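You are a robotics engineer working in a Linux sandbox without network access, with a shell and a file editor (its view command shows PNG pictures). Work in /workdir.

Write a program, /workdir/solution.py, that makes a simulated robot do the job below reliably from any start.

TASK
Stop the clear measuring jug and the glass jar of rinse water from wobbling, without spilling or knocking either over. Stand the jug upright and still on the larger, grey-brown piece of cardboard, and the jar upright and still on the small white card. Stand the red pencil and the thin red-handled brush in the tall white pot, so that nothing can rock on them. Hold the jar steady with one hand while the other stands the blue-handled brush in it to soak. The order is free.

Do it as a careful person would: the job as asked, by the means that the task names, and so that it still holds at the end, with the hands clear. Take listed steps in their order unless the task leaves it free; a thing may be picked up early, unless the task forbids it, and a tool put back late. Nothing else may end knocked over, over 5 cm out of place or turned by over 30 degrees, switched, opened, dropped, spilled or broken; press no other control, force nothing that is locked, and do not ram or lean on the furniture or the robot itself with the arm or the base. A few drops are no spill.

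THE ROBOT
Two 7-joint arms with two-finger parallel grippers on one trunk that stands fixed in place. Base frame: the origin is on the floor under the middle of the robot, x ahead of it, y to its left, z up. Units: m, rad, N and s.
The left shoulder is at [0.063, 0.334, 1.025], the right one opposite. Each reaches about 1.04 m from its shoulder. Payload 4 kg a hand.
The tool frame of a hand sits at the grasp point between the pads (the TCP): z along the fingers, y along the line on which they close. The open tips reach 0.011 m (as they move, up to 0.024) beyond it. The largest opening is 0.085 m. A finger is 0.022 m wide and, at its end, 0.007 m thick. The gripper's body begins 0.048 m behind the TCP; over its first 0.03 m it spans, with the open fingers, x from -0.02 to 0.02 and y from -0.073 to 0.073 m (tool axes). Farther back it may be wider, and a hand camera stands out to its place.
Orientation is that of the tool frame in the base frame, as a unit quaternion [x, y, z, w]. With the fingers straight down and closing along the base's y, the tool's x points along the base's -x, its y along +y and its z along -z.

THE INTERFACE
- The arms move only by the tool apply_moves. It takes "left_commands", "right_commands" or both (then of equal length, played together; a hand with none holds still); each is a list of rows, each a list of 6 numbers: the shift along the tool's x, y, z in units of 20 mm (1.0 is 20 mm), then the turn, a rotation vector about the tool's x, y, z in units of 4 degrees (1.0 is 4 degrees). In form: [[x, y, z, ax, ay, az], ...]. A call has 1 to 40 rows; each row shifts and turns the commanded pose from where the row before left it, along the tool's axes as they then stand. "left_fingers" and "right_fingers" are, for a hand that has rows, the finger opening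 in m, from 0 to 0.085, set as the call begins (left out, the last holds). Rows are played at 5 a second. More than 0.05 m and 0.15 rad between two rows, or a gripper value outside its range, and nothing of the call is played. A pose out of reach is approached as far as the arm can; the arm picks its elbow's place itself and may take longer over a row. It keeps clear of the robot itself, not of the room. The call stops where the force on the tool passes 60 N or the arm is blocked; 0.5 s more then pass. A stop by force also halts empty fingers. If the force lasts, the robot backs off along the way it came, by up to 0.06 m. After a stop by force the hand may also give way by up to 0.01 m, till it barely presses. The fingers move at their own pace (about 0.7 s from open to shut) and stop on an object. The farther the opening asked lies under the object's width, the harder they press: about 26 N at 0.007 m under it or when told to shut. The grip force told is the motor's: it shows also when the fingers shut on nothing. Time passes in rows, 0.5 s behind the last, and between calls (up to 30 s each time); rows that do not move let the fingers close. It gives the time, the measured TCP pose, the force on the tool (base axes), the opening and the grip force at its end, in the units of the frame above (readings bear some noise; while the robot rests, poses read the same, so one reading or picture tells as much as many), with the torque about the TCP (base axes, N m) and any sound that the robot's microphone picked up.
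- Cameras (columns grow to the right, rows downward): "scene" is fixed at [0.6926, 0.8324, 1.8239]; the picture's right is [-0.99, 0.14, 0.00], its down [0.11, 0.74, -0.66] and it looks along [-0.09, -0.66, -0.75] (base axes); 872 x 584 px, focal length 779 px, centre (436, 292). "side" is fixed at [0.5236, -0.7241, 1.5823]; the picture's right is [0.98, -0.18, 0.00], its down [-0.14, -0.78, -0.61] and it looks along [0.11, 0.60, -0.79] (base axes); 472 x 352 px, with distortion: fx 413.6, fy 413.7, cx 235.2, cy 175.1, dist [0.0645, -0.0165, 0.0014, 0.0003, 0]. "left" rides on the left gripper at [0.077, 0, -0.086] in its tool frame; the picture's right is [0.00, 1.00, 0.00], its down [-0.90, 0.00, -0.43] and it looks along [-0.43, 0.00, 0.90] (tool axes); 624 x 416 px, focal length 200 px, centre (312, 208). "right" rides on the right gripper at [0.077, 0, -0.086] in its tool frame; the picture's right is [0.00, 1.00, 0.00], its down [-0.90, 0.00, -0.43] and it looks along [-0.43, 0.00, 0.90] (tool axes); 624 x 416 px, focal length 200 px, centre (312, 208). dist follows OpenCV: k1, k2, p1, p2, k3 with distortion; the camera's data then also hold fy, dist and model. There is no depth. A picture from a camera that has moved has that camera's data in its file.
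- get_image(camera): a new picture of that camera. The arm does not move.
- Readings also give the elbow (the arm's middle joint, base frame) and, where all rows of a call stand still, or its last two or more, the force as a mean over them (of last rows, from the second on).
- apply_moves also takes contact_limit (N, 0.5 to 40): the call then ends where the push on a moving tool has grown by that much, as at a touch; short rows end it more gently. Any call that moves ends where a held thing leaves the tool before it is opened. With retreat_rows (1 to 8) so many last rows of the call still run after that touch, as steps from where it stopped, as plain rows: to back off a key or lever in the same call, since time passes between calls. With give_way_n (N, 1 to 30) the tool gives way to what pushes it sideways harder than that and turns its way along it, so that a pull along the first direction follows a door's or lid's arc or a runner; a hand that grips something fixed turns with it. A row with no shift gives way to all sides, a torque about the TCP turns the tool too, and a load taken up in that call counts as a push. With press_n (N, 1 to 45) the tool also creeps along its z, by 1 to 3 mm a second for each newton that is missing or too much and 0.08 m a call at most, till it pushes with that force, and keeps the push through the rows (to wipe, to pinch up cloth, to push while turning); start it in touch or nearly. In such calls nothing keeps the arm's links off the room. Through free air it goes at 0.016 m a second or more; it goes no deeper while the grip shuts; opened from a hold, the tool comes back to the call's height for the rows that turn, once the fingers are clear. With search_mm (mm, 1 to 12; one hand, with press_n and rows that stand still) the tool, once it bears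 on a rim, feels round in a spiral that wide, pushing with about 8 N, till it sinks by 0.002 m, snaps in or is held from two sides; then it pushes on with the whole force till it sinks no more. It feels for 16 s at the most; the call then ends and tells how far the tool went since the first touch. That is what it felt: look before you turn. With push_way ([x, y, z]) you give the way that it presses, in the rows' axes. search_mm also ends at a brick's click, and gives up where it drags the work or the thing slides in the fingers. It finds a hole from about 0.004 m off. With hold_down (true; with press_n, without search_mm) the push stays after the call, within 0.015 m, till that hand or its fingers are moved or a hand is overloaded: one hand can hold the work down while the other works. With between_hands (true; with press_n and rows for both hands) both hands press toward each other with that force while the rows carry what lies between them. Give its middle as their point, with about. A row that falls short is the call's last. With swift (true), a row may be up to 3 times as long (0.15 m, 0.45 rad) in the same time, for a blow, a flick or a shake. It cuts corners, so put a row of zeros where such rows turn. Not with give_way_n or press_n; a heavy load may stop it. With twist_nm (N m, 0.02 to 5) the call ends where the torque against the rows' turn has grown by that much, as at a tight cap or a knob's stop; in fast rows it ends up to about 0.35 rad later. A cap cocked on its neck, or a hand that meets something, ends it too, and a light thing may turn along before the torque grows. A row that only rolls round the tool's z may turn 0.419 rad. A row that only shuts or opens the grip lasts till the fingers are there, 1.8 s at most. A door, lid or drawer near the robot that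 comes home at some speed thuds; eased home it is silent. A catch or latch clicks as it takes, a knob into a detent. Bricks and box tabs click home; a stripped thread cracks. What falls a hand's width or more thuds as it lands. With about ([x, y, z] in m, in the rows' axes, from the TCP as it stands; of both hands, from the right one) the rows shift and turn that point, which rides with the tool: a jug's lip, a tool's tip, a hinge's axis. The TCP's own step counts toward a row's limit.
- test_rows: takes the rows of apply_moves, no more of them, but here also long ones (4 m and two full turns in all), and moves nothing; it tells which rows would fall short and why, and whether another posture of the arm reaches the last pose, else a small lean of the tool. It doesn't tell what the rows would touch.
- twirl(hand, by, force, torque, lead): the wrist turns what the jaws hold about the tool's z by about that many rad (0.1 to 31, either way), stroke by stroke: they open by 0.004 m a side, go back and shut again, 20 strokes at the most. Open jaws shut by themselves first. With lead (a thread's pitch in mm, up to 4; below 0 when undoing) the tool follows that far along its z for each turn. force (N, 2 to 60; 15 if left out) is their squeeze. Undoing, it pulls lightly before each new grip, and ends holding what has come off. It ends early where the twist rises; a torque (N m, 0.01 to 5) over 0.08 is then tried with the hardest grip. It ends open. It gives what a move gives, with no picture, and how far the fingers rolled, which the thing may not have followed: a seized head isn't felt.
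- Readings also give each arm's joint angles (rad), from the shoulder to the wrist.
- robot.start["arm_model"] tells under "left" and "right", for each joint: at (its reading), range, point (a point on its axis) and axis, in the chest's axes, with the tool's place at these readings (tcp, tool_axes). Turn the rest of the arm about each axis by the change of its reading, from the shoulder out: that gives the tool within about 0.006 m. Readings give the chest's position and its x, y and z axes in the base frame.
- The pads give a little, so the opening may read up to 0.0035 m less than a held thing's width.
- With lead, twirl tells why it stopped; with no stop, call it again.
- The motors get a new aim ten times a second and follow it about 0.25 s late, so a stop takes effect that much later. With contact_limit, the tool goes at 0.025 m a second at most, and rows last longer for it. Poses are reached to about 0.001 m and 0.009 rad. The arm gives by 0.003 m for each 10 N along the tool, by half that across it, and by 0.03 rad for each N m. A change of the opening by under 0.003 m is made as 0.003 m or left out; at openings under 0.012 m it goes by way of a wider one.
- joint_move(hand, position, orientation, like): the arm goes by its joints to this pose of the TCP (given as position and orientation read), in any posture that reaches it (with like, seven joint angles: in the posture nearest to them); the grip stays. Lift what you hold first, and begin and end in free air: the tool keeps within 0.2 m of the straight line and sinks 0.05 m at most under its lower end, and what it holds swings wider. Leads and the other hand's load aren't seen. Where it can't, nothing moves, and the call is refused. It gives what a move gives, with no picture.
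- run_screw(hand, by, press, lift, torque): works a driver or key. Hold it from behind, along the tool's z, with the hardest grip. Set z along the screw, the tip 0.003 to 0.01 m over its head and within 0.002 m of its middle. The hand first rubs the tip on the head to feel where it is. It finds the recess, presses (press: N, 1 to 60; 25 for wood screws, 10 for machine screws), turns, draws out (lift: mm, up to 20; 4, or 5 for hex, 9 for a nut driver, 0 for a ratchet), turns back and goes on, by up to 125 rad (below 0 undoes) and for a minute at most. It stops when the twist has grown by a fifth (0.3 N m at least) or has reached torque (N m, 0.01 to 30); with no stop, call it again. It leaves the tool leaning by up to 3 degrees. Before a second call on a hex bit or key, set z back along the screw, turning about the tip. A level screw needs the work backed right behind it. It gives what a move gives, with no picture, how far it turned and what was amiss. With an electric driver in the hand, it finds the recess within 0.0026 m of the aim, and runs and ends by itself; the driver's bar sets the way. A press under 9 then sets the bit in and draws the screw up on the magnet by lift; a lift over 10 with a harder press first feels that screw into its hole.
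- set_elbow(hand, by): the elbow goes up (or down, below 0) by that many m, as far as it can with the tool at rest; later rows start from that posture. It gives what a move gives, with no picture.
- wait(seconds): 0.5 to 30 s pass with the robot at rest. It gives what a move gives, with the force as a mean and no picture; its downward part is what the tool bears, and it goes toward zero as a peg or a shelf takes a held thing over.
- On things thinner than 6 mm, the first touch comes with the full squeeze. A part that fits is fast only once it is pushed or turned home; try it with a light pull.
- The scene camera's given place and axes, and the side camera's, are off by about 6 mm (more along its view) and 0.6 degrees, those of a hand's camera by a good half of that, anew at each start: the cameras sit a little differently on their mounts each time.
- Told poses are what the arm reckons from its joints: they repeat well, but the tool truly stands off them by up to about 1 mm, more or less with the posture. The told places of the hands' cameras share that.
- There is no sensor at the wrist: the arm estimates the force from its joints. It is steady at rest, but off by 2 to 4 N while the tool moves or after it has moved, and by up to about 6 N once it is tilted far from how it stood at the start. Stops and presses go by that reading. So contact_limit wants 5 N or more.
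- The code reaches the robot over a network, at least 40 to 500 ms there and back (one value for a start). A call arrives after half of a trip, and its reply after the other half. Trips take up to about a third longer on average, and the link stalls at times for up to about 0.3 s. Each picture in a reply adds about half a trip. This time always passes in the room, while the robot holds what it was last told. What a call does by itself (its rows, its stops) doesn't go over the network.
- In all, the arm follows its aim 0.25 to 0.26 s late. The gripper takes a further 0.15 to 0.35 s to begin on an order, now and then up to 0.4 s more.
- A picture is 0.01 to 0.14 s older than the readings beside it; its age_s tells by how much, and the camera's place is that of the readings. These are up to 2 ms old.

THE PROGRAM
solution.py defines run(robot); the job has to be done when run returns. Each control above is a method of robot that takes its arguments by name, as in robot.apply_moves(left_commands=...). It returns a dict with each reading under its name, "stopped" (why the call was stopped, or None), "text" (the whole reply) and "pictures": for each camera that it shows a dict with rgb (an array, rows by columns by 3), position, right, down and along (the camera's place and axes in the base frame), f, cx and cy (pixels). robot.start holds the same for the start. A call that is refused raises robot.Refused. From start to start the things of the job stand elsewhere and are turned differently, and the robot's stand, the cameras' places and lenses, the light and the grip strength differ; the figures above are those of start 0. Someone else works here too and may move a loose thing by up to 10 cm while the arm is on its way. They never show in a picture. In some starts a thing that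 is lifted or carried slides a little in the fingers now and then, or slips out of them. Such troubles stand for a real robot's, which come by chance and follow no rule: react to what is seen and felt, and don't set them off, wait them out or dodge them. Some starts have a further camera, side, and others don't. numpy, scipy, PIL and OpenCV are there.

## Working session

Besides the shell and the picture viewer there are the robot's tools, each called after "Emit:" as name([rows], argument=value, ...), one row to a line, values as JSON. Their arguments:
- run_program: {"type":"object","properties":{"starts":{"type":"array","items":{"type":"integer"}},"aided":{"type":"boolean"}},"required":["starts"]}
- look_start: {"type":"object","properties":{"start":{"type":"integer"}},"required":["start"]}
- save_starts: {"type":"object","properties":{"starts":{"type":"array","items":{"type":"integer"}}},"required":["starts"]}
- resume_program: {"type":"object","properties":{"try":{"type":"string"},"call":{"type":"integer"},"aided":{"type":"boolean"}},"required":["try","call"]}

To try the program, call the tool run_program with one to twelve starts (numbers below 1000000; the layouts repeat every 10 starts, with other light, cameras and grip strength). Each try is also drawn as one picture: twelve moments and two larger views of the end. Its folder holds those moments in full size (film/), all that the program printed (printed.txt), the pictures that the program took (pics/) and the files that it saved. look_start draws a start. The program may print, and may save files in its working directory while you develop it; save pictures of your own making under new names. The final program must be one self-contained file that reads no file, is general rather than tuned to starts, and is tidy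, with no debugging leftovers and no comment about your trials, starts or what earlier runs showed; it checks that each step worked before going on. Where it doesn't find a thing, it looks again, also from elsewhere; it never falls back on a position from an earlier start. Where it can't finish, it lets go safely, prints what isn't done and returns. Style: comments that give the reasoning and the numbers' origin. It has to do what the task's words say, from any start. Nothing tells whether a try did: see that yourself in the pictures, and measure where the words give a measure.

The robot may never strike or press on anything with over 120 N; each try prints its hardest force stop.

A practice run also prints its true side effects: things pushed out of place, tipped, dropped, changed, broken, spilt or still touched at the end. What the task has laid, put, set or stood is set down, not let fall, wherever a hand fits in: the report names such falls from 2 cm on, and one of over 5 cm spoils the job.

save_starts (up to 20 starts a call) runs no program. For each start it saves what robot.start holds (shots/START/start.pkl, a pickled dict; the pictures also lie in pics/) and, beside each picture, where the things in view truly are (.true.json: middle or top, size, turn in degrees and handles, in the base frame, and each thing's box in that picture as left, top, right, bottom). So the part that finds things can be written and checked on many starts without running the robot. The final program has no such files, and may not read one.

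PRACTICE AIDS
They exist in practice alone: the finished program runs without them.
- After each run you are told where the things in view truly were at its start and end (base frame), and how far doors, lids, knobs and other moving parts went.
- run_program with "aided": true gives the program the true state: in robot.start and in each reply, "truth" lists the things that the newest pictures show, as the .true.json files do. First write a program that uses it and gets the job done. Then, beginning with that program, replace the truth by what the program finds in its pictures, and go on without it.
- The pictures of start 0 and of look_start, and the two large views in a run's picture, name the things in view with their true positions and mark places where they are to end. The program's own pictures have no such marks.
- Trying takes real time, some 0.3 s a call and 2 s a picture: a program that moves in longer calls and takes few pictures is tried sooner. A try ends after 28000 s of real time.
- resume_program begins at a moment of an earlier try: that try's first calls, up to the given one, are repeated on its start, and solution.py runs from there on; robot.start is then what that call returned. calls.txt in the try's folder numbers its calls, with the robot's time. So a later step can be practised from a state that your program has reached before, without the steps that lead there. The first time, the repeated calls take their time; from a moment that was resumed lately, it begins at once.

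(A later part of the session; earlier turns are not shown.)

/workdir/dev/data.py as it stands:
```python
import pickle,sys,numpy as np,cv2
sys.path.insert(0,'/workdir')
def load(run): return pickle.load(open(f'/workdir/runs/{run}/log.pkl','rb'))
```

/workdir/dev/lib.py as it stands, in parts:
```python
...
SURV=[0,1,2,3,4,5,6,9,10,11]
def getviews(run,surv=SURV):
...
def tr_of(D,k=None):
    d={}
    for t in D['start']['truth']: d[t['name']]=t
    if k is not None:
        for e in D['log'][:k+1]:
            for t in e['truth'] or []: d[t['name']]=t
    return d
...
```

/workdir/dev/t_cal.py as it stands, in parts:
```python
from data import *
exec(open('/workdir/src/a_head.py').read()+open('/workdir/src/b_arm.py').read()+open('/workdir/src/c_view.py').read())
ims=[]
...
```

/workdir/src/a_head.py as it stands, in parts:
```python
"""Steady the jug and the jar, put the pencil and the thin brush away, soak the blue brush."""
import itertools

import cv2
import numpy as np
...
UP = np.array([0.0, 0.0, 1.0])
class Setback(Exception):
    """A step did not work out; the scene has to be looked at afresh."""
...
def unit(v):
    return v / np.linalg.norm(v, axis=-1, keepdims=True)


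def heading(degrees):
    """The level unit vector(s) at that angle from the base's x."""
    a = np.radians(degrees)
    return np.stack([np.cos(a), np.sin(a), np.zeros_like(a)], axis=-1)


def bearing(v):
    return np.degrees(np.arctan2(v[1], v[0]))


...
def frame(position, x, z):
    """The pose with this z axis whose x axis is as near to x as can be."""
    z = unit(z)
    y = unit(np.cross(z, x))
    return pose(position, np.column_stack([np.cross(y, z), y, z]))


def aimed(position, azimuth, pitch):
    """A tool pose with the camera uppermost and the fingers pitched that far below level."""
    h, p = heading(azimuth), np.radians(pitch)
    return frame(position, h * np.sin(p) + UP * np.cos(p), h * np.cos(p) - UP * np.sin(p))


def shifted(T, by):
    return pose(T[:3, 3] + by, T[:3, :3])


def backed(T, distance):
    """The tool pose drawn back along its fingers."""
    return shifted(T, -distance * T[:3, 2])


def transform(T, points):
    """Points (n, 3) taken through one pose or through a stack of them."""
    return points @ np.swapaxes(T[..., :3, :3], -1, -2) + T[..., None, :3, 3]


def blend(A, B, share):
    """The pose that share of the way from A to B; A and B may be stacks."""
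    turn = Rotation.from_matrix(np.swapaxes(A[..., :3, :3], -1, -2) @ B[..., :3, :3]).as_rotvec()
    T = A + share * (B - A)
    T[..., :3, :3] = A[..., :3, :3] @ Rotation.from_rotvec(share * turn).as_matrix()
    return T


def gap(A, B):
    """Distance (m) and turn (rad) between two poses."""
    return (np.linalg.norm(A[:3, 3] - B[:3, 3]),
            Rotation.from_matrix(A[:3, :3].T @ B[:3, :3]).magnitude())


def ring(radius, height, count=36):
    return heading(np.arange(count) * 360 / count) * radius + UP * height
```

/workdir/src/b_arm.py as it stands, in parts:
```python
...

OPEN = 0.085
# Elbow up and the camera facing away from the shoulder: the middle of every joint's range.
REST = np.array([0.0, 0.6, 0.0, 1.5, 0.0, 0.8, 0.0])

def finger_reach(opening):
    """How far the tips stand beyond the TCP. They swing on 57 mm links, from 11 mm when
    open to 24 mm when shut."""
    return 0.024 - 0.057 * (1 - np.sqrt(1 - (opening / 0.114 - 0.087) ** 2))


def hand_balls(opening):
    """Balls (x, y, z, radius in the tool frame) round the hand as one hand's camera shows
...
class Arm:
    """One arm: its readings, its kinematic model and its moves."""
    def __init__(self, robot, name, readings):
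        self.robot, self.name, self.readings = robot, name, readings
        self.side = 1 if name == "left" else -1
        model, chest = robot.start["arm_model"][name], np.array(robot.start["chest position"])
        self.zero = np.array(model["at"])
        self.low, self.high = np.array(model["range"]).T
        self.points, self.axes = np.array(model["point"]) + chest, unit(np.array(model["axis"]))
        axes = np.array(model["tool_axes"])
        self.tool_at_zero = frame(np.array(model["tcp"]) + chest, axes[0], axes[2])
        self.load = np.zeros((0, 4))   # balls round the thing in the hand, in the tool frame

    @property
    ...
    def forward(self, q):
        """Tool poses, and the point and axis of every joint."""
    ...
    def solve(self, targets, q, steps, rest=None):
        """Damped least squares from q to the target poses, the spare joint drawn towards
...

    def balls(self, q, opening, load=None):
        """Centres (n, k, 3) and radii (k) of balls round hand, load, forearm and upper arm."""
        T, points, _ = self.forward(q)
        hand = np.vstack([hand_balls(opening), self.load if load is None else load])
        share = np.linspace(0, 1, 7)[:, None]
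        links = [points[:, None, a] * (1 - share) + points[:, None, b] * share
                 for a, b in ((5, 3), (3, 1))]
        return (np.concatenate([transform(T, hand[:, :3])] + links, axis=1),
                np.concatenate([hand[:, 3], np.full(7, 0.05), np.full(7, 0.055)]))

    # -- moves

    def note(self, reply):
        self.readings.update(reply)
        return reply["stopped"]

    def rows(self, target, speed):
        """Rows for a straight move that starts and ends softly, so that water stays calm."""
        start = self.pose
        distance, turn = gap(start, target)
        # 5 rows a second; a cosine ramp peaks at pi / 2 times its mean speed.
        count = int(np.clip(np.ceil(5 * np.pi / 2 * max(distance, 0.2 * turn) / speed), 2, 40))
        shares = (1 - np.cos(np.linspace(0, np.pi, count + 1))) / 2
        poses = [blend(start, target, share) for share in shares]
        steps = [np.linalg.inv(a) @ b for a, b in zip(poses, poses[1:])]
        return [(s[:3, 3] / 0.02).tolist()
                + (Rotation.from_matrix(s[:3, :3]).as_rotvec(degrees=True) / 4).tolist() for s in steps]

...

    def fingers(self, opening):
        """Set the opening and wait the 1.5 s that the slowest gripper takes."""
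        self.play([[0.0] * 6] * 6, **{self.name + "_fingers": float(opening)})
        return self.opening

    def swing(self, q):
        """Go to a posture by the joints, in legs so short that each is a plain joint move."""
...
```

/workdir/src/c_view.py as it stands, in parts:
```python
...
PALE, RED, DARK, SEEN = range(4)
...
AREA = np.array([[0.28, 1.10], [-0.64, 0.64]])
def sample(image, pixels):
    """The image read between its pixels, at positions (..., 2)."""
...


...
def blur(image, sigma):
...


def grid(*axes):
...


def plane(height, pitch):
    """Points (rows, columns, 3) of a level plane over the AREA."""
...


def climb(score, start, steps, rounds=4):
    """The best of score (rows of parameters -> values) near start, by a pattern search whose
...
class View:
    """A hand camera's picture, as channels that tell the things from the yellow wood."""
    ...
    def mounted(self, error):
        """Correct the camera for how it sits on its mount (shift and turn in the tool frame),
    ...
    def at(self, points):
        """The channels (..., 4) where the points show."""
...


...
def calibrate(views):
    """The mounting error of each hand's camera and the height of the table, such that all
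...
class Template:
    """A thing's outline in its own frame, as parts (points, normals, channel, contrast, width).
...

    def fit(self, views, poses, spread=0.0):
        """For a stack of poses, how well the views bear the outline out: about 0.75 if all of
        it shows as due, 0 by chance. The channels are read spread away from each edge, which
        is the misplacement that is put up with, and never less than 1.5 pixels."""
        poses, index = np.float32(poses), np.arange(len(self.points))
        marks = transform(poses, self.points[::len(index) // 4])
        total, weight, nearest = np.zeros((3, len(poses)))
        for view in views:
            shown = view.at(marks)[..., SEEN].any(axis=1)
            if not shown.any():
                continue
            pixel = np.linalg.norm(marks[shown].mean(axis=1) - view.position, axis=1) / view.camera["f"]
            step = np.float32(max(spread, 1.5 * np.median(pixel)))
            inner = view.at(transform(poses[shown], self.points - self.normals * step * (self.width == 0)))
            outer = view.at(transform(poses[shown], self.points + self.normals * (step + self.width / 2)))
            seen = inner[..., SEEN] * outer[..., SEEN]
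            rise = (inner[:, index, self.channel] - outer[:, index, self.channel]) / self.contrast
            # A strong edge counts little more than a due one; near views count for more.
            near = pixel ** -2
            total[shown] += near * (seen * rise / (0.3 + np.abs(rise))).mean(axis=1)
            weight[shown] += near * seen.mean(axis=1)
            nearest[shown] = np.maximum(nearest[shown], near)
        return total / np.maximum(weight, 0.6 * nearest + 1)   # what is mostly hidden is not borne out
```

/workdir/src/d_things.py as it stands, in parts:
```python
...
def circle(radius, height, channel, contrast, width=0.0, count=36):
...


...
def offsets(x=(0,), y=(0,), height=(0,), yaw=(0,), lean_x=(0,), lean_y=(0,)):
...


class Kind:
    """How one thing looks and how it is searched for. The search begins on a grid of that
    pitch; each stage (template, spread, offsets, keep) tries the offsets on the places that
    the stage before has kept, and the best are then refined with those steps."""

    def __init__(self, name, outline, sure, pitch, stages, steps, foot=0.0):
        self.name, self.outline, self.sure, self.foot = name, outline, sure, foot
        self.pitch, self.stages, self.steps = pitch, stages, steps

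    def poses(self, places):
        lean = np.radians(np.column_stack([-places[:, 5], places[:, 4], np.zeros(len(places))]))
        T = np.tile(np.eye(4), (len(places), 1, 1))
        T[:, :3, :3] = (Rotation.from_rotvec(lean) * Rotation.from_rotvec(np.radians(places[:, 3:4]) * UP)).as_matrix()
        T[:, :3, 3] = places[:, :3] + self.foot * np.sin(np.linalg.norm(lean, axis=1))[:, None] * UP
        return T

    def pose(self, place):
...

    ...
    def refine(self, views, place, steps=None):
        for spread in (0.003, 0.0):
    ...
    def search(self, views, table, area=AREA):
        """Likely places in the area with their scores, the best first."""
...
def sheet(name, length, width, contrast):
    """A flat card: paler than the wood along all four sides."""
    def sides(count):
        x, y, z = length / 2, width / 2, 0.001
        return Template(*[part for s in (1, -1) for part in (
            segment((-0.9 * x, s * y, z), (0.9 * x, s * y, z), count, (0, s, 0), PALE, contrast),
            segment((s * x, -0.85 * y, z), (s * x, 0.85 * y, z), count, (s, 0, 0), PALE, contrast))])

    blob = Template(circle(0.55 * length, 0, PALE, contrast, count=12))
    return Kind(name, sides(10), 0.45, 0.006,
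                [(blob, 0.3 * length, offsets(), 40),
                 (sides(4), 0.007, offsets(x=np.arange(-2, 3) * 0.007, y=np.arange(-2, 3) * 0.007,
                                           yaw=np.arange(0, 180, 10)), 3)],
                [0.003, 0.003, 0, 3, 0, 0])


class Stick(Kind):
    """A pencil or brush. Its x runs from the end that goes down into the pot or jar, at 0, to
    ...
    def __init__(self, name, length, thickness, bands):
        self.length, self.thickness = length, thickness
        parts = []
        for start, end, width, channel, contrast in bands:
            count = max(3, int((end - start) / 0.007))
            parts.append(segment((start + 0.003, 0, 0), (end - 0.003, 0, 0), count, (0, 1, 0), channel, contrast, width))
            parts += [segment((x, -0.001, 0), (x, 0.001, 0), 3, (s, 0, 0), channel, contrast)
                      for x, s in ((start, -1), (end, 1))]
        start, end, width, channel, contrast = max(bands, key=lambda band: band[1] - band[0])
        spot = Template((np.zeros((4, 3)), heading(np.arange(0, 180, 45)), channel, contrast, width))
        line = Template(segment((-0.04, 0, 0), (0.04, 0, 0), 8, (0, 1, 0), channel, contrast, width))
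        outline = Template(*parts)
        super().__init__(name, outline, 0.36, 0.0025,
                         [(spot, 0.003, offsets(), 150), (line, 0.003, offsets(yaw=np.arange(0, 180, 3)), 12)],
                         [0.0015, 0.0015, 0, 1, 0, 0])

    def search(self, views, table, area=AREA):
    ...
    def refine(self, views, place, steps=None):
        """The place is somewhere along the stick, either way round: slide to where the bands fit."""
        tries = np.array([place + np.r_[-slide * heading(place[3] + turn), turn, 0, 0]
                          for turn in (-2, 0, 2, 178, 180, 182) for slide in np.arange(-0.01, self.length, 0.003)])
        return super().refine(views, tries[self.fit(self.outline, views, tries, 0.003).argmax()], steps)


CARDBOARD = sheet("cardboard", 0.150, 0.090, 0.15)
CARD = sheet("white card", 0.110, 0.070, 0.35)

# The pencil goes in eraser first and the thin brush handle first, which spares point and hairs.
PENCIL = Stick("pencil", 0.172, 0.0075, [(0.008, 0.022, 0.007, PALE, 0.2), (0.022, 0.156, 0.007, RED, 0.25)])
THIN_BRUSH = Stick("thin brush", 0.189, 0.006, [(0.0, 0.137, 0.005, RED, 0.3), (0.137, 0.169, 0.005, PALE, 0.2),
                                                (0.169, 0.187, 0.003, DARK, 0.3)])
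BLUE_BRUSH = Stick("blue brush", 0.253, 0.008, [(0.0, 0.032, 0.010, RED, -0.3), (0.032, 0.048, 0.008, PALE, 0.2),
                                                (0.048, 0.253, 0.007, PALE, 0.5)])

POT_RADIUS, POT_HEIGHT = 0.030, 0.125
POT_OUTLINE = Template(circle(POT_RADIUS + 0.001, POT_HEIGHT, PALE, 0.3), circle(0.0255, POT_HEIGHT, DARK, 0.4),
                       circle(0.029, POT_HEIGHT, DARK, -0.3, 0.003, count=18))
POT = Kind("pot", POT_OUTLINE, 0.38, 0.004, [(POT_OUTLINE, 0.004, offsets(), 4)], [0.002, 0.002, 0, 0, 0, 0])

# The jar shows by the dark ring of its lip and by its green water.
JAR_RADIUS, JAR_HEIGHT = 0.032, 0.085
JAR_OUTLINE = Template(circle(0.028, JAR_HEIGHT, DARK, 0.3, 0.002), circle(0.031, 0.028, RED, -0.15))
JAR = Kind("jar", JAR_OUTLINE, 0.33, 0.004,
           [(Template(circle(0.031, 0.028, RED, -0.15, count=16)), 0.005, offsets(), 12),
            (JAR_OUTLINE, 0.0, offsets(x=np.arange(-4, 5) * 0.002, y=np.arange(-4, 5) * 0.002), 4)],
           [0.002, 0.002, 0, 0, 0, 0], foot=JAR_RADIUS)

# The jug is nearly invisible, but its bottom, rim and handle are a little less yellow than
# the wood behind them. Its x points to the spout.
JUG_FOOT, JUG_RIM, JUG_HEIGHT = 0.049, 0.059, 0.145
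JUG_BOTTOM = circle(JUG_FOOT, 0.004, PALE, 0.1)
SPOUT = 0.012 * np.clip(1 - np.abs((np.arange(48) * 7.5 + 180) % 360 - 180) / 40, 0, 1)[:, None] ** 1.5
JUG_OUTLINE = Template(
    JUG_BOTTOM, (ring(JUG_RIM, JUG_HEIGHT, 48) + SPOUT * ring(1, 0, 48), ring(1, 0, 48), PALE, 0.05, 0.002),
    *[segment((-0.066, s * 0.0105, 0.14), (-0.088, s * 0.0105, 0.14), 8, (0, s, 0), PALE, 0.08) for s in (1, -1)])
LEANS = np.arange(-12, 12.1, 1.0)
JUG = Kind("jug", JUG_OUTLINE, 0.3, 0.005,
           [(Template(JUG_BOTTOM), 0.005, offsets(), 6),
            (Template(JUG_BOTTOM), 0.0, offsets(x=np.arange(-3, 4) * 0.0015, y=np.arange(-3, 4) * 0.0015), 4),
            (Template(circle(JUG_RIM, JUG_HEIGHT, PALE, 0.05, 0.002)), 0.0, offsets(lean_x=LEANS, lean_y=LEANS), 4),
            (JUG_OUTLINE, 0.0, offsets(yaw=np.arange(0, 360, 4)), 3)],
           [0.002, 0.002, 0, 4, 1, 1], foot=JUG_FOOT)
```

View /workdir/pics/z.png

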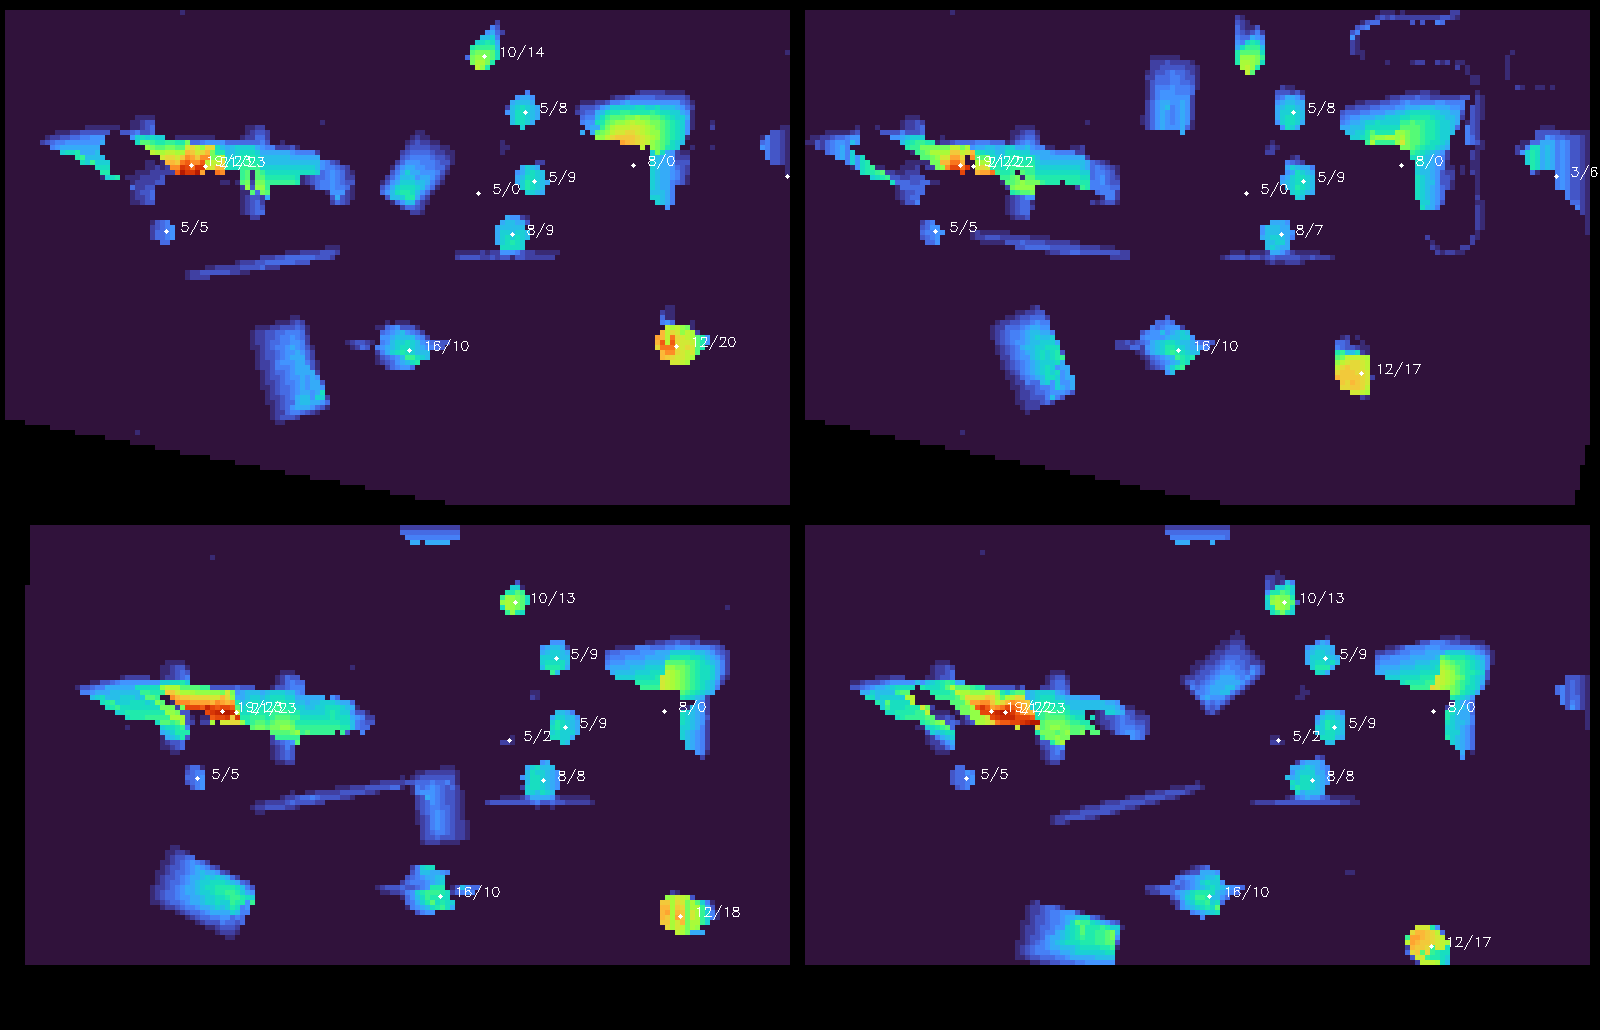

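```bash
cd /workdir; python3 - <<'E'
p='src/d_things.py'; s=open(p).read()
s+='''
# Small glasses are no part of the job, but stand in the way and show no silhouette.
GLASS_OUTLINE = Template(circle(0.020, 0.050, DARK, 0.25, 0.002, count=24), circle(0.017, 0.004, PALE, 0.1, count=12))
GLASS = Kind("glass", GLASS_OUTLINE, 0.3, 0.003, [(GLASS_OUTLINE, 0.0, offsets(), 8)], [0.0015, 0.0015, 0, 0, 0, 0])
'''
open(p,'w').write(s)
E
cd dev; cat > t_glass.py <<'E'
from lib import *
for s in range(10):
    D,V,table,_=getviews(f'006_start{s}'); tr=tr_of(D,13); t0=time.time()
    r=GLASS.search([V[i] for i in SURV],table)
    out=[]
    for p,sc in r:
        n=min(tr,key=lambda n:np.linalg.norm(p[:2]-tr[n]['centre'][:2])); out.append(f"{n[:12]} {np.linalg.norm(p[:2]-tr[n]['centre'][:2])*1000:.0f} {sc:.2f}")
    print(s,round(time.time()-t0,1),' | '.join(out[:6]))
E
python3 t_glass.py
```

```text
0 4.6 empty shot g 2 0.49 | empty shot g 2 0.49 | shot glass o 1 0.45 | green paint  2 0.30 | grey paint p 2 0.29 | glue gun tri 234 0.28
1 4.5 empty shot g 4 0.59 | shot glass o 3 0.47 | hair dryer 247 0.31 | green paint  3 0.27 | grey paint p 3 0.26 | red paint po 3 0.24
2 4.6 empty shot g 1 0.58 | empty shot g 1 0.58 | empty shot g 1 0.58 | empty shot g 1 0.58 | shot glass o 2 0.48 | shot glass o 2 0.48
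3 4.4 empty shot g 2 0.54 | shot glass o 2 0.43 | green paint  6 0.32 | grey paint p 2 0.31 | grey paint p 2 0.31 | glue gun swi 172 0.30
4 4.2 empty shot g 1 0.52 | empty shot g 1 0.52 | shot glass o 0 0.49 | red paint po 2 0.26 | green paint  3 0.25 | grey paint p 1 0.25
5 4.1 empty shot g 1 0.58 | shot glass o 2 0.51 | hair dryer 249 0.32 | grey paint p 1 0.31 | green paint  3 0.31 | green paint  3 0.31
6 4.3 empty shot g 1 0.54 | empty shot g 1 0.54 | shot glass o 1 0.39 | green paint  4 0.31 | grey paint p 1 0.29 | glue gun tri 235 0.29
7 4.4 empty shot g 1 0.52 | empty shot g 1 0.52 | empty shot g 1 0.52 | shot glass o 2 0.49 | shot glass o 2 0.49 | green paint  2 0.27
8 4.4 empty shot g 1 0.50 | empty shot g 1 0.50 | shot glass o 1 0.41 | grey paint p 0 0.27 | green paint  3 0.25 | glue gun swi 142 0.23
9 4.2 empty shot g 2 0.55 | empty shot g 2 0.55 | shot glass o 1 0.46 | shot glass o 1 0.46 | cardboard te 352 0.29 | hair dryer 97 0.27
```

```bash
cd /workdir; python3 - <<'E'
p='src/a_head.py'; s=open(p).read()
s=s.replace("import itertools\n","import itertools\nfrom collections import namedtuple\n")
s=s.replace('''def ring(radius''','''def turned(T, degrees):
    """The pose turned about the vertical through it."""
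    return pose(T[:3, 3], Rotation.from_rotvec(np.radians(degrees) * UP).as_matrix() @ T[:3, :3])


def ring(radius''')
s=s.replace('''    return heading(np.arange(count) * 360 / count) * radius + UP * height
''','''    return heading(np.arange(count) * 360 / count) * radius + UP * height


def tube(foot, rim, height):
    """Points about 12 mm apart on the wall and the floor of a round vessel."""
    wall = [ring(foot + share * (rim - foot), share * height, int(2 * np.pi * rim / 0.012))
            for share in np.linspace(0, 1, 2 + int(height / 0.012))]
    return np.vstack(wall + [ring(foot / 2, 0, 8), np.zeros((1, 3))])
''')
open(p,'w').write(s)

p='src/b_arm.py'; s=open(p).read()
s=s.replace('''        self.load = np.zeros((0, 4))   # balls round the thing in the hand, in the tool frame
''','''        self.held, self.hold = None, None   # the thing in the hand, and its pose in the tool frame
''')
a=s.index("    def balls(self"); b=s.index("    # -- moves")
s=s[:a]+'''    def links(self, q):
        """Centres (n, 14, 3) of balls along the forearm and the upper arm."""
        points, share = self.forward(q)[1], np.linspace(0, 1, 7)[:, None]
        return np.concatenate([points[:, None, a] * (1 - share) + points[:, None, b] * share
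                               for a, b in ((5, 3), (3, 1))], axis=1)

    def balls(self, q):
        """Centres and radii of balls round the whole arm in one posture."""
        hand = hand_balls(self.opening)
        return (np.vstack([transform(self.forward(q[None])[0][0], hand[:, :3]), self.links(q[None])[0]]),
                np.r_[hand[:, 3], np.full(14, LINK_RADIUS)])

'''+s[b:]
s=s.replace("OPEN = 0.085\n","OPEN = 0.085\nLINK_RADIUS = 0.052\n")
a=s.index("    def rows(self"); b=s.index("    def fingers(self")
s=s[:a]+'''    def rows(self, target, shares):
        """Rows that pass these shares of the straight way to the target."""
        poses = [blend(self.pose, target, share) for share in shares]
        steps = [np.linalg.inv(a) @ b for a, b in zip(poses, poses[1:])]
        return [(s[:3, 3] / 0.02).tolist()
                + (Rotation.from_matrix(s[:3, :3]).as_rotvec(degrees=True) / 4).tolist() for s in steps]

    def row_count(self, target, speed):
        distance, turn = gap(self.pose, target)
        return int(np.clip(np.ceil(5 * max(distance, 0.2 * turn) / speed), 2, 40))   # 5 rows a second

    def play(self, rows, **options):
        return self.note(self.robot.apply_moves(**{self.name + "_commands": rows}, **options))

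    def move(self, target, speed=0.08):
        """A straight move through free air. It starts and ends softly, so that water stays calm."""
        shares = (1 - np.cos(np.linspace(0, np.pi, self.row_count(target, speed) + 1))) / 2
        stopped = self.play(self.rows(target, shares))
        distance, turn = gap(self.pose, target)
        if stopped or distance > 0.008 or turn > 0.05:
            raise Setback(f"the {self.name} hand did not get there: {stopped or 'out of reach'}")

    def feel(self, target, speed=0.025, force=7.0):
        """A slow straight move that ends at a touch; tells whether it did. The force reading
        wanders by up to 6 N on the move, so a lower limit would stop it in free air."""
        shares = np.linspace(0, 1, self.row_count(target, speed) + 1)
        return bool(self.play(self.rows(target, shares), contact_limit=force))

'''+s[b:]
open(p,'w').write(s)

p='src/d_things.py'; s=open(p).read()
s=s.replace('''    the stage before has kept, and the best are then refined with those steps."""

    def __init__(self, name, outline, sure, pitch, stages, steps, foot=0.0):
        self.name, self.outline, self.sure, self.foot = name, outline, sure, foot
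''','''    the stage before has kept, and the best are then refined with those steps. The body is
    points on the thing; sure is the score above which it counts as found."""

    def __init__(self, name, body, outline, sure, pitch, stages, steps, foot=0.0):
        self.name, self.body, self.outline, self.sure, self.foot = name, body, outline, sure, foot
''')
s=s.replace('''    return Kind(name, sides(10), 0.45, 0.006,
                [(blob, 0.3 * length, offsets(), 40),''','''    body = grid(np.linspace(-length, length, 9) / 2, np.linspace(-width, width, 6) / 2, [0.0]).reshape(-1, 3)
    return Kind(name, body, sides(10), 0.52, 0.006,
                [(blob, 0.3 * length, offsets(), 80),''')
s=s.replace('''        super().__init__(name, outline, 0.36, 0.0025,''','''        super().__init__(name, np.linspace((0, 0, 0), (length, 0, 0), 24), outline, 0.45, 0.0025,''')
s=s.replace('''POT = Kind("pot", POT_OUTLINE, 0.38, 0.004, [(POT_OUTLINE, 0.004, offsets(), 4)], [0.002, 0.002, 0, 0, 0, 0])''',
'''POT = Kind("pot", tube(POT_RADIUS, POT_RADIUS, POT_HEIGHT), POT_OUTLINE, 0.42, 0.004,
           [(POT_OUTLINE, 0.004, offsets(), 4)], [0.002, 0.002, 0, 0, 0, 0])''')
s=s.replace('''JAR = Kind("jar", JAR_OUTLINE, 0.33, 0.004,''','''JAR = Kind("jar", tube(JAR_RADIUS, JAR_RADIUS, JAR_HEIGHT), JAR_OUTLINE, 0.42, 0.004,''')
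s=s.replace('''JUG = Kind("jug", JUG_OUTLINE, 0.3, 0.005,''','''JUG_HANDLE = grid([-0.08, -0.1], [-0.01, 0.01], np.linspace(0.03, JUG_HEIGHT, 9)).reshape(-1, 3)
JUG = Kind("jug", np.vstack([tube(JUG_FOOT, JUG_RIM, JUG_HEIGHT), JUG_HANDLE]), JUG_OUTLINE, 0.3, 0.005,''')
s=s.replace('''GLASS = Kind("glass", GLASS_OUTLINE, 0.3, 0.003, [(GLASS_OUTLINE, 0.0, offsets(), 8)], [0.0015, 0.0015, 0, 0, 0, 0])''',
'''GLASS = Kind("glass", tube(0.022, 0.022, 0.05), GLASS_OUTLINE, 0.36, 0.003,
             [(GLASS_OUTLINE, 0.0, offsets(), 10)], [0.0015, 0.0015, 0, 0, 0, 0])''')
s=s.replace('''        return super().refine(views, tries[self.fit(self.outline, views, tries, 0.003).argmax()], steps)
''','''        return super().refine(views, tries[self.fit(self.outline, views, tries, 0.003).argmax()], steps)

    def in_the_air(self, views, lines, tries, steps, template):
        """The pose of a stick that is off the table, and its score. lines gives the lower ends
        and the directions for rows of parameters; the best of the tries is refined."""
        def facing(rows, eye):
            ends, ways = lines(rows)
            across = unit(np.cross(eye - ends, ways))
            T = np.tile(np.eye(4), (len(rows), 1, 1))
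            T[:, :3] = np.stack([ways, across, np.cross(ways, across), ends], axis=2)
            return T

        def score(rows, spread=0.0):
            return np.mean([template.fit([view], facing(rows, view.position), spread) for view in views], axis=0)

        best, value = max((climb(score, row, steps) for row in tries[np.argsort(-score(tries, 0.002))[:4]]),
                          key=lambda found: found[1])
        return facing(best[None], views[0].position)[0], value

    def in_hand(self, view, held):
        """Between flat pads a stick can only slide and swivel in their plane. held: where it
        should be, with its y along the line on which the fingers close."""
        def lines(rows):
            ways = np.cos(rows[:, 2:3]) * held[:3, 0] + np.sin(rows[:, 2:3]) * held[:3, 2]
            pinch = held[:3, 3] + 0.14 * held[:3, 0] + rows[:, 1:2] * held[:3, 2]
            return pinch - (0.14 + rows[:, :1]) * ways, ways

        tries = grid(np.arange(-0.03, 0.031, 0.005), np.arange(-0.012, 0.0121, 0.003), np.radians(np.arange(-30, 31, 1.5)))
        return self.in_the_air([view], lines, tries.reshape(-1, 3), [0.002, 0.001, 0.01], self.outline)

    def standing(self, views, centre, mouth):
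        """A stick that stands in a vessel rests on the rim, with its foot anywhere on the floor."""
        def lines(rows):
            feet = centre + UP * mouth.floor + np.pad(rows[:, 1:], ((0, 0), (0, 1)))
            return feet, unit(centre + UP * mouth.height + heading(rows[:, 0]) * (mouth.radius - self.thickness / 2) - feet)

        across = np.linspace(-mouth.radius, mouth.radius, 9)
        tries = grid(np.arange(0, 360, 6.0), across, across).reshape(-1, 3)
        tries = tries[np.hypot(tries[:, 1], tries[:, 2]) <= mouth.radius]
        return self.in_the_air(views, lines, tries, [3, 0.003, 0.003], self.outline.beyond(mouth.height - mouth.floor))
''')
open(p,'w').write(s)

p='src/c_view.py'; s=open(p).read()
s=s.replace('''    def fit(self, views, poses, spread=0.0):''','''    def beyond(self, x):
        """The part of the outline that lies beyond this x."""
        part = Template.__new__(Template)
        part.__dict__ = {name: value[self.points[:, 0] > x] for name, value in vars(self).items()}
        return part

    def fit(self, views, poses, spread=0.0):''')
open(p,'w').write(s)
E
cat >> src/d_things.py <<'E'

THINGS = (JUG, JAR, POT, CARDBOARD, CARD, BLUE_BRUSH, THIN_BRUSH, PENCIL)
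Mouth = namedtuple("Mouth", "radius height floor")
MOUTHS = {POT: Mouth(0.026, POT_HEIGHT, 0.006), JAR: Mouth(0.026, JAR_HEIGHT, 0.005)}
BASES = {JUG: CARDBOARD, JAR: CARD}
HOMES = {BLUE_BRUSH: JAR, PENCIL: POT, THIN_BRUSH: POT}
E
cat > src/e_clutter.py <<'E'


def silhouettes(view, points):
    """For a map of the table's plane: where the view shows it, and where it shows something
    other than wood. The wood's own paleness, which sheen and shade change slowly, is what is
    left when all that is narrower than 0.24 m has been wiped out."""
    channels = view.at(points)
    seen = channels[..., SEEN] > 0.99
    pale, red = (np.where(seen, channels[..., c] - np.median(channels[seen, c]), 0) for c in (PALE, RED))
    odd = (pale - ndimage.grey_opening(blur(pale, 1), size=61) > 0.13) | (np.abs(red) > 0.12)
    return np.dstack([seen, ndimage.binary_dilation(ndimage.binary_closing(odd, iterations=2)) & seen])


def find_clutter(views, table, known):
    """Points in whatever stands on the table besides the known points. Space is free where
    the views look through it onto wood."""
    pitch = 0.004
    points = plane(table, pitch)
    feet = points[::2, ::2].reshape(-1, 3)
    footprints = cKDTree(known[:, :2])
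    feet = feet[footprints.query(feet[:, :2])[0] > 0.02]
    voxels = feet[:, None] + np.arange(0.004, 0.25, 0.008)[:, None] * UP
    votes = 0
    for view in views:
        eye = view.position
        behind = eye[:2] + (voxels[..., :2] - eye[:2]) * (eye[2] - table) / (eye[2] - voxels[..., 2:])
        maps = np.pad(np.float32(silhouettes(view, points)), ((1, 1), (1, 1), (0, 0)))
        votes = votes + (sample(maps, ((behind - AREA[:, 0]) / pitch + 1)[..., ::-1]) > 0.5)
    looks, hits = np.moveaxis(votes, 2, 0)
    # One view in five may be wrong, and nothing floats.
    solid = np.logical_and.accumulate((hits >= 2) & (hits >= 0.8 * looks), axis=1)
    glasses = [GLASS.body + place[:3] for place, score in GLASS.search(views, table)
               if score > GLASS.sure and footprints.query(place[:2])[0] > 0.015]
    return np.vstack([voxels[solid]] + glasses)
E
cat > src/f_space.py <<'E'


# ---------------------------------------------------------------- planning

WRIST = 0.31    # from the TCP back to the wrist joint, by the arm model
ROOMY = 0.03    # a gap that is wide enough for all errors of sight and of the arm together
NO_LOAD = np.zeros((0, 3))

# A way to do something: its cost, the tool poses that straight moves pass, and points on
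# what the hand carries (in the tool frame). A cost of 1 is as bad as brushing past a thing.
Option = namedtuple("Option", "cost path load", defaults=[NO_LOAD])
Plan = namedtuple("Plan", "cost arm path posture")


def load_points(kind, hold):
    return transform(hold, kind.body[::1 + len(kind.body) // 40])


class Space:
    """The free space round one arm."""

    def __init__(self, arm, obstacles, table):
        self.arm, self.tree, self.table = arm, cKDTree(obstacles), table

    def gaps(self, centres, radii):
        return np.minimum(self.tree.query(centres, distance_upper_bound=0.1)[0], 0.1) - radii

    def hand_gaps(self, tools, opening, load, working):
        """The least gap round hand and load at each tool pose. At work, the pads and the load
        are meant to come down to the table. The trunk and the arms' bases stand at x < 0.12."""
        balls = hand_balls(opening)
        hand, load = transform(tools, balls[:, :3]), transform(tools, load)
        over_table = hand[..., 2] - balls[:, 3] - self.table + working * 0.04 * (np.arange(len(balls)) < 4)
        return np.concatenate([self.gaps(hand, balls[:, 3]), over_table, hand[..., 0] - balls[:, 3] - 0.12,
                               self.gaps(load, 0.0), load[..., 2] - self.table + working * 0.04], axis=-1).min(axis=-1)

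    def link_gaps(self, q):
        centres = self.arm.links(q)
        return np.minimum(self.gaps(centres, LINK_RADIUS), centres[..., 2] - LINK_RADIUS - self.table).min(axis=-1)

    def choose(self, options, opening, stay=False):
        """The Plan for the best option that the arm can follow without touching anything, or
        None. With stay, the arm begins from the posture that it has."""
        arm = self.arm
        costs, paths, loads = (np.array(column) for column in zip(*options))
        spans = np.linalg.norm(paths[..., :3, 3] - WRIST * paths[..., :3, 2] - arm.points[1], axis=2)
        # Beyond 0.73 m the arm is straight; under 0.28 m it folds onto itself.
        index = np.flatnonzero((spans.max(axis=1) < 0.728) & (spans.min(axis=1) > 0.28))
        if not len(index):
            return None
        poses = [paths[index, 0]]
        for a, b in zip(paths[index].swapaxes(0, 1), paths[index].swapaxes(0, 1)[1:]):
            count = int(np.ceil(np.linalg.norm(a[:, :3, 3] - b[:, :3, 3], axis=1).max() / 0.025 + 0.5))
            poses += [blend(a, b, step / count) for step in range(1, count + 1)]
        poses = np.array(poses)
        gaps = self.hand_gaps(poses, opening, loads[index], True)
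        costs = costs[index] + tightness(gaps) + 10 * np.maximum(spans[index].max(axis=1) - 0.69, 0)

        # The best are tried from postures with the wrist bent either way and rolled three ways.
        seeds = [arm.joints] if stay else [REST + (0, 0, 0, 0, 0, bend, roll) for bend in (0, -1.6) for roll in (-2, 0, 2)]
        tried = np.repeat(np.argsort(costs)[:60], len(seeds))
        seeds = np.tile(seeds, (len(tried) // len(seeds), 1))
        first, miss = arm.solve(poses[0, tried], seeds, 40, None if stay else seeds)
        track = [first]
        for targets in poses[1:, tried]:
            q, error = arm.solve(targets, track[-1], 5)
            track, miss = track + [q], np.maximum(miss, error)
        track = np.array(track)
        to_limit = np.minimum(track - arm.low, arm.high - track).min(axis=(0, 2))
        link_gaps = self.link_gaps(track.reshape(-1, 7)).reshape(track.shape[:2])
        costs = (costs[tried] + tightness(link_gaps) + 2 * np.maximum(0.3 - to_limit, 0)
                 + 0.05 * np.abs(first - REST).max(axis=1) + 0.1 * np.ptp(track, axis=0).max(axis=1))
        costs[(miss > 0.002) | (to_limit < 0.05)] = np.inf
        best = costs.argmin()
        if np.isfinite(costs[best]):
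            return Plan(costs[best], arm, list(paths[index[tried[best]]]), first[best])

    def route(self, goal):
        """Postures that lead to the goal by straight joint moves: the shortest way through the
        direct postures and ones with the hand lifted over them."""
        arm = self.arm
        load = load_points(arm.held, arm.hold) if arm.held else NO_LOAD

        def gaps(q):
            return np.minimum(self.hand_gaps(arm.forward(q)[0], arm.opening, load, False), self.link_gaps(q))

        def length(a, b):
            q = np.linspace(a, b, 3 + int(np.abs(a - b).max() / 0.05))
            found = gaps(q)
            # Near an end it may be as tight as that end is.
            away = np.abs(q[:, None] - ends).max(axis=2)
            if (found < np.minimum(ROOMY, (end_gaps - 0.003 + 0.05 * away).min(axis=1))).any():
                return 0
            return 0.5 + np.linalg.norm(a - b)

        ends = np.array([arm.joints, goal])
        end_gaps = gaps(ends)
        if length(*ends):
            return [goal]
        direct = np.linspace(*ends, 5)
        lifts = [(0, 0, 0.06), (0, 0, 0.14), (0, 0, 0.25), (0, 0.15 * arm.side, 0.15), (0.15, 0, 0.15), (-0.1, 0, 0.15)]
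        targets = np.array([shifted(T, lift) for T in arm.forward(direct)[0] for lift in lifts])
        nodes = arm.solve(targets, np.repeat(direct, len(lifts), axis=0), 25)[0]
        nodes = np.vstack([ends, nodes[gaps(nodes) > ROOMY]])
        lengths = np.zeros((len(nodes), len(nodes)))
        for i, j in itertools.combinations(range(len(nodes)), 2):
            lengths[i, j] = length(nodes[i], nodes[j])
        total, before = dijkstra(lengths, directed=False, indices=1, return_predecessors=True)
        if not np.isfinite(total[0]):
            raise Setback(f"the {arm.name} arm has no free way")
        way = [before[0]]
        while way[-1] != 1:
            way.append(before[way[-1]])
        return nodes[way]


def tightness(gaps):
    """The cost of the gaps (steps, n) along each of n ways."""
    short = np.clip(1 - gaps / ROOMY, 0, None) ** 2
    return np.where(gaps.min(axis=0) > 0, short.max(axis=0) + short.mean(axis=0), np.inf)
E
cat > src/g_room.py <<'E'


# ---------------------------------------------------------------- the room

BALL = unit(np.array([p for p in itertools.product((-1.0, 0.0, 1.0), repeat=3) if any(p)]))
# Where a hand looks from to see its half of the table: x, y to its own side, z and pitch.
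# The hands stay above 1.03 m, well over anything that stands on a desk.
LOOKOUTS = ((0.50, 0.13, 1.06, 80), (0.76, 0.13, 1.06, 65), (0.68, 0.38, 1.06, 75))
PARKED = (0.42, 0.40, 1.12, 75)


class Room:
    """What the robot knows of its surroundings, and how it finds out more."""

    def __init__(self, robot):
        self.robot, self.readings = robot, dict(robot.start)
        self.arms = [Arm(robot, name, self.readings) for name in ("left", "right")]
        self.mounts, self.table = None, 0.75   # until calibrate has measured both
        self.poses = {}     # of the things that have been found and are not in a hand
        self.places = {}    # of those among them that rest on the table
        self.clutter = NO_LOAD

    def other(self, arm):
        return self.arms[arm is self.arms[0]]

    def is_home(self, stick):
        return stick in self.poses and stick not in self.places

    def forget(self, kind):
        self.poses.pop(kind, None)
        self.places.pop(kind, None)

    # -- moving about

    def space(self, arm, ignore=None, other_posture=None):
        """The space left by the other arm and by all but the ignored thing. Flat things and
        lying sticks, all under 12 mm, count as table."""
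        other = self.other(arm)
        posture = other.joints if other_posture is None else other_posture
        centres, radii = other.balls(posture)
        clutter = self.clutter
        if ignore in self.poses and len(clutter):   # what seems to touch a thing is blur of the outline
            clutter = clutter[cKDTree(transform(self.poses[ignore], ignore.body)).query(clutter)[0] > 0.012]
        points = [clutter, (centres[:, None] + radii[:, None, None] * BALL).reshape(-1, 3)]
        points += [transform(T, kind.body) for kind, T in self.poses.items() if kind is not ignore]
        if other.held:
            points.append(transform(other.pose @ other.hold, other.held.body))
        points = np.vstack(points)
        return Space(arm, points[points[:, 2] > self.table + 0.012], self.table)

    def plan(self, what, options, opening, arms=None, ignore=None, stay=False):
        plans = [self.space(arm, ignore).choose(options, opening, stay) for arm in arms or self.arms]
        if not any(plans):
            raise Setback(f"there is no room to {what}")
        return min(filter(None, plans), key=lambda plan: plan.cost)

    def travel(self, arm, posture):
        for via in self.space(arm).route(posture):
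            arm.swing(via)

    def go(self, arm, station):
        x, y, z, pitch = station
        T = aimed([x, y * arm.side, z], 0, pitch)
        if gap(arm.pose, T)[0] > 0.01:
            self.travel(arm, arm.solve(T[None], REST[None], 50, REST)[0][0])

    # -- looking

    def view(self, arm, picture):
        hand, other = hand_balls(arm.opening), self.other(arm)
        view = View(picture, arm.name, arm.pose, ((transform(arm.pose, hand[:, :3]), hand[:, 3]), other.balls(other.joints)))
        return view.mounted(self.mounts[arm.name]) if self.mounts else view

    def look(self, arm):
        reply = self.robot.get_image(camera=arm.name)
        self.readings.update(reply)
        return self.view(arm, reply["pictures"][arm.name])

    def look_at(self, arm, point, distance, pitches, cost=lambda azimuth: 0.0):
        """Bring the camera to a free place that far from the point, and take a picture. The
        point then lies 10 degrees off the fingers' direction, clear of fingers and border."""
        options = []
        for azimuth, pitch in itertools.product(range(0, 360, 15), pitches):
            T = aimed(point, azimuth, pitch)
            sight = T[:3, :3] @ np.array([-0.17, 0, 0.98])
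            options.append(Option(cost(azimuth), [shifted(T, -distance * sight - T[:3, :3] @ (0.077, 0, -0.086))]))
        self.travel(arm, self.plan("look", options, OPEN, [arm]).posture)
        return self.look(arm)

    def spot(self, kind, views, reach=None):
        """Search the views for a thing on the table, all over or within reach of where it was
        last. Tells whether it was found."""
        area = AREA if reach is None else self.middle(kind)[:2, None] + (-reach, reach)
        found = kind.search(views, self.table, area)
        if kind in self.places:
            found.append(kind.refine(views, self.places[kind]))
        for place, score in sorted(found, key=lambda found: -found[1]):
            # The thin brush fits the pencil's outline about as well as its own; not so the reverse.
            if score > kind.sure and not (kind is PENCIL and THIN_BRUSH.refine(views, place)[1] > score - 0.08):
                self.places[kind], self.poses[kind] = place, kind.pose(place)
                return True
        return False

    def spot_at_home(self, stick, views):
        """Search the views for a stick that stands in its vessel. Tells whether it was found."""
        vessel = HOMES[stick]
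        if vessel not in self.poses:
            return False
        T, score = stick.standing(views, self.poses[vessel][:3, 3], MOUTHS[vessel])
        if score > 0.3:
            self.forget(stick)
            self.poses[stick] = T
        return score > 0.3

    def middle(self, kind):
        return transform(self.poses[kind], kind.body).mean(axis=0)

    def survey(self):
        """Look over the whole table with both hands, and find everything afresh."""
        views = [] if self.mounts else [self.view(arm, self.robot.start["pictures"][arm.name]) for arm in self.arms]
        for arm in self.arms:
            self.go(arm, PARKED)
        for arm in self.arms:
            views.append(self.look(arm))
            for lookout in LOOKOUTS:
                self.go(arm, lookout)
                views.append(self.look(arm))
            self.go(arm, PARKED)
        if not self.mounts:
            self.mounts, self.table = calibrate(views)
            for view in views:
                view.mounted(self.mounts[view.hand])
        for kind in THINGS:
            if not self.spot(kind, views) and not (kind in HOMES and self.spot_at_home(kind, views)):
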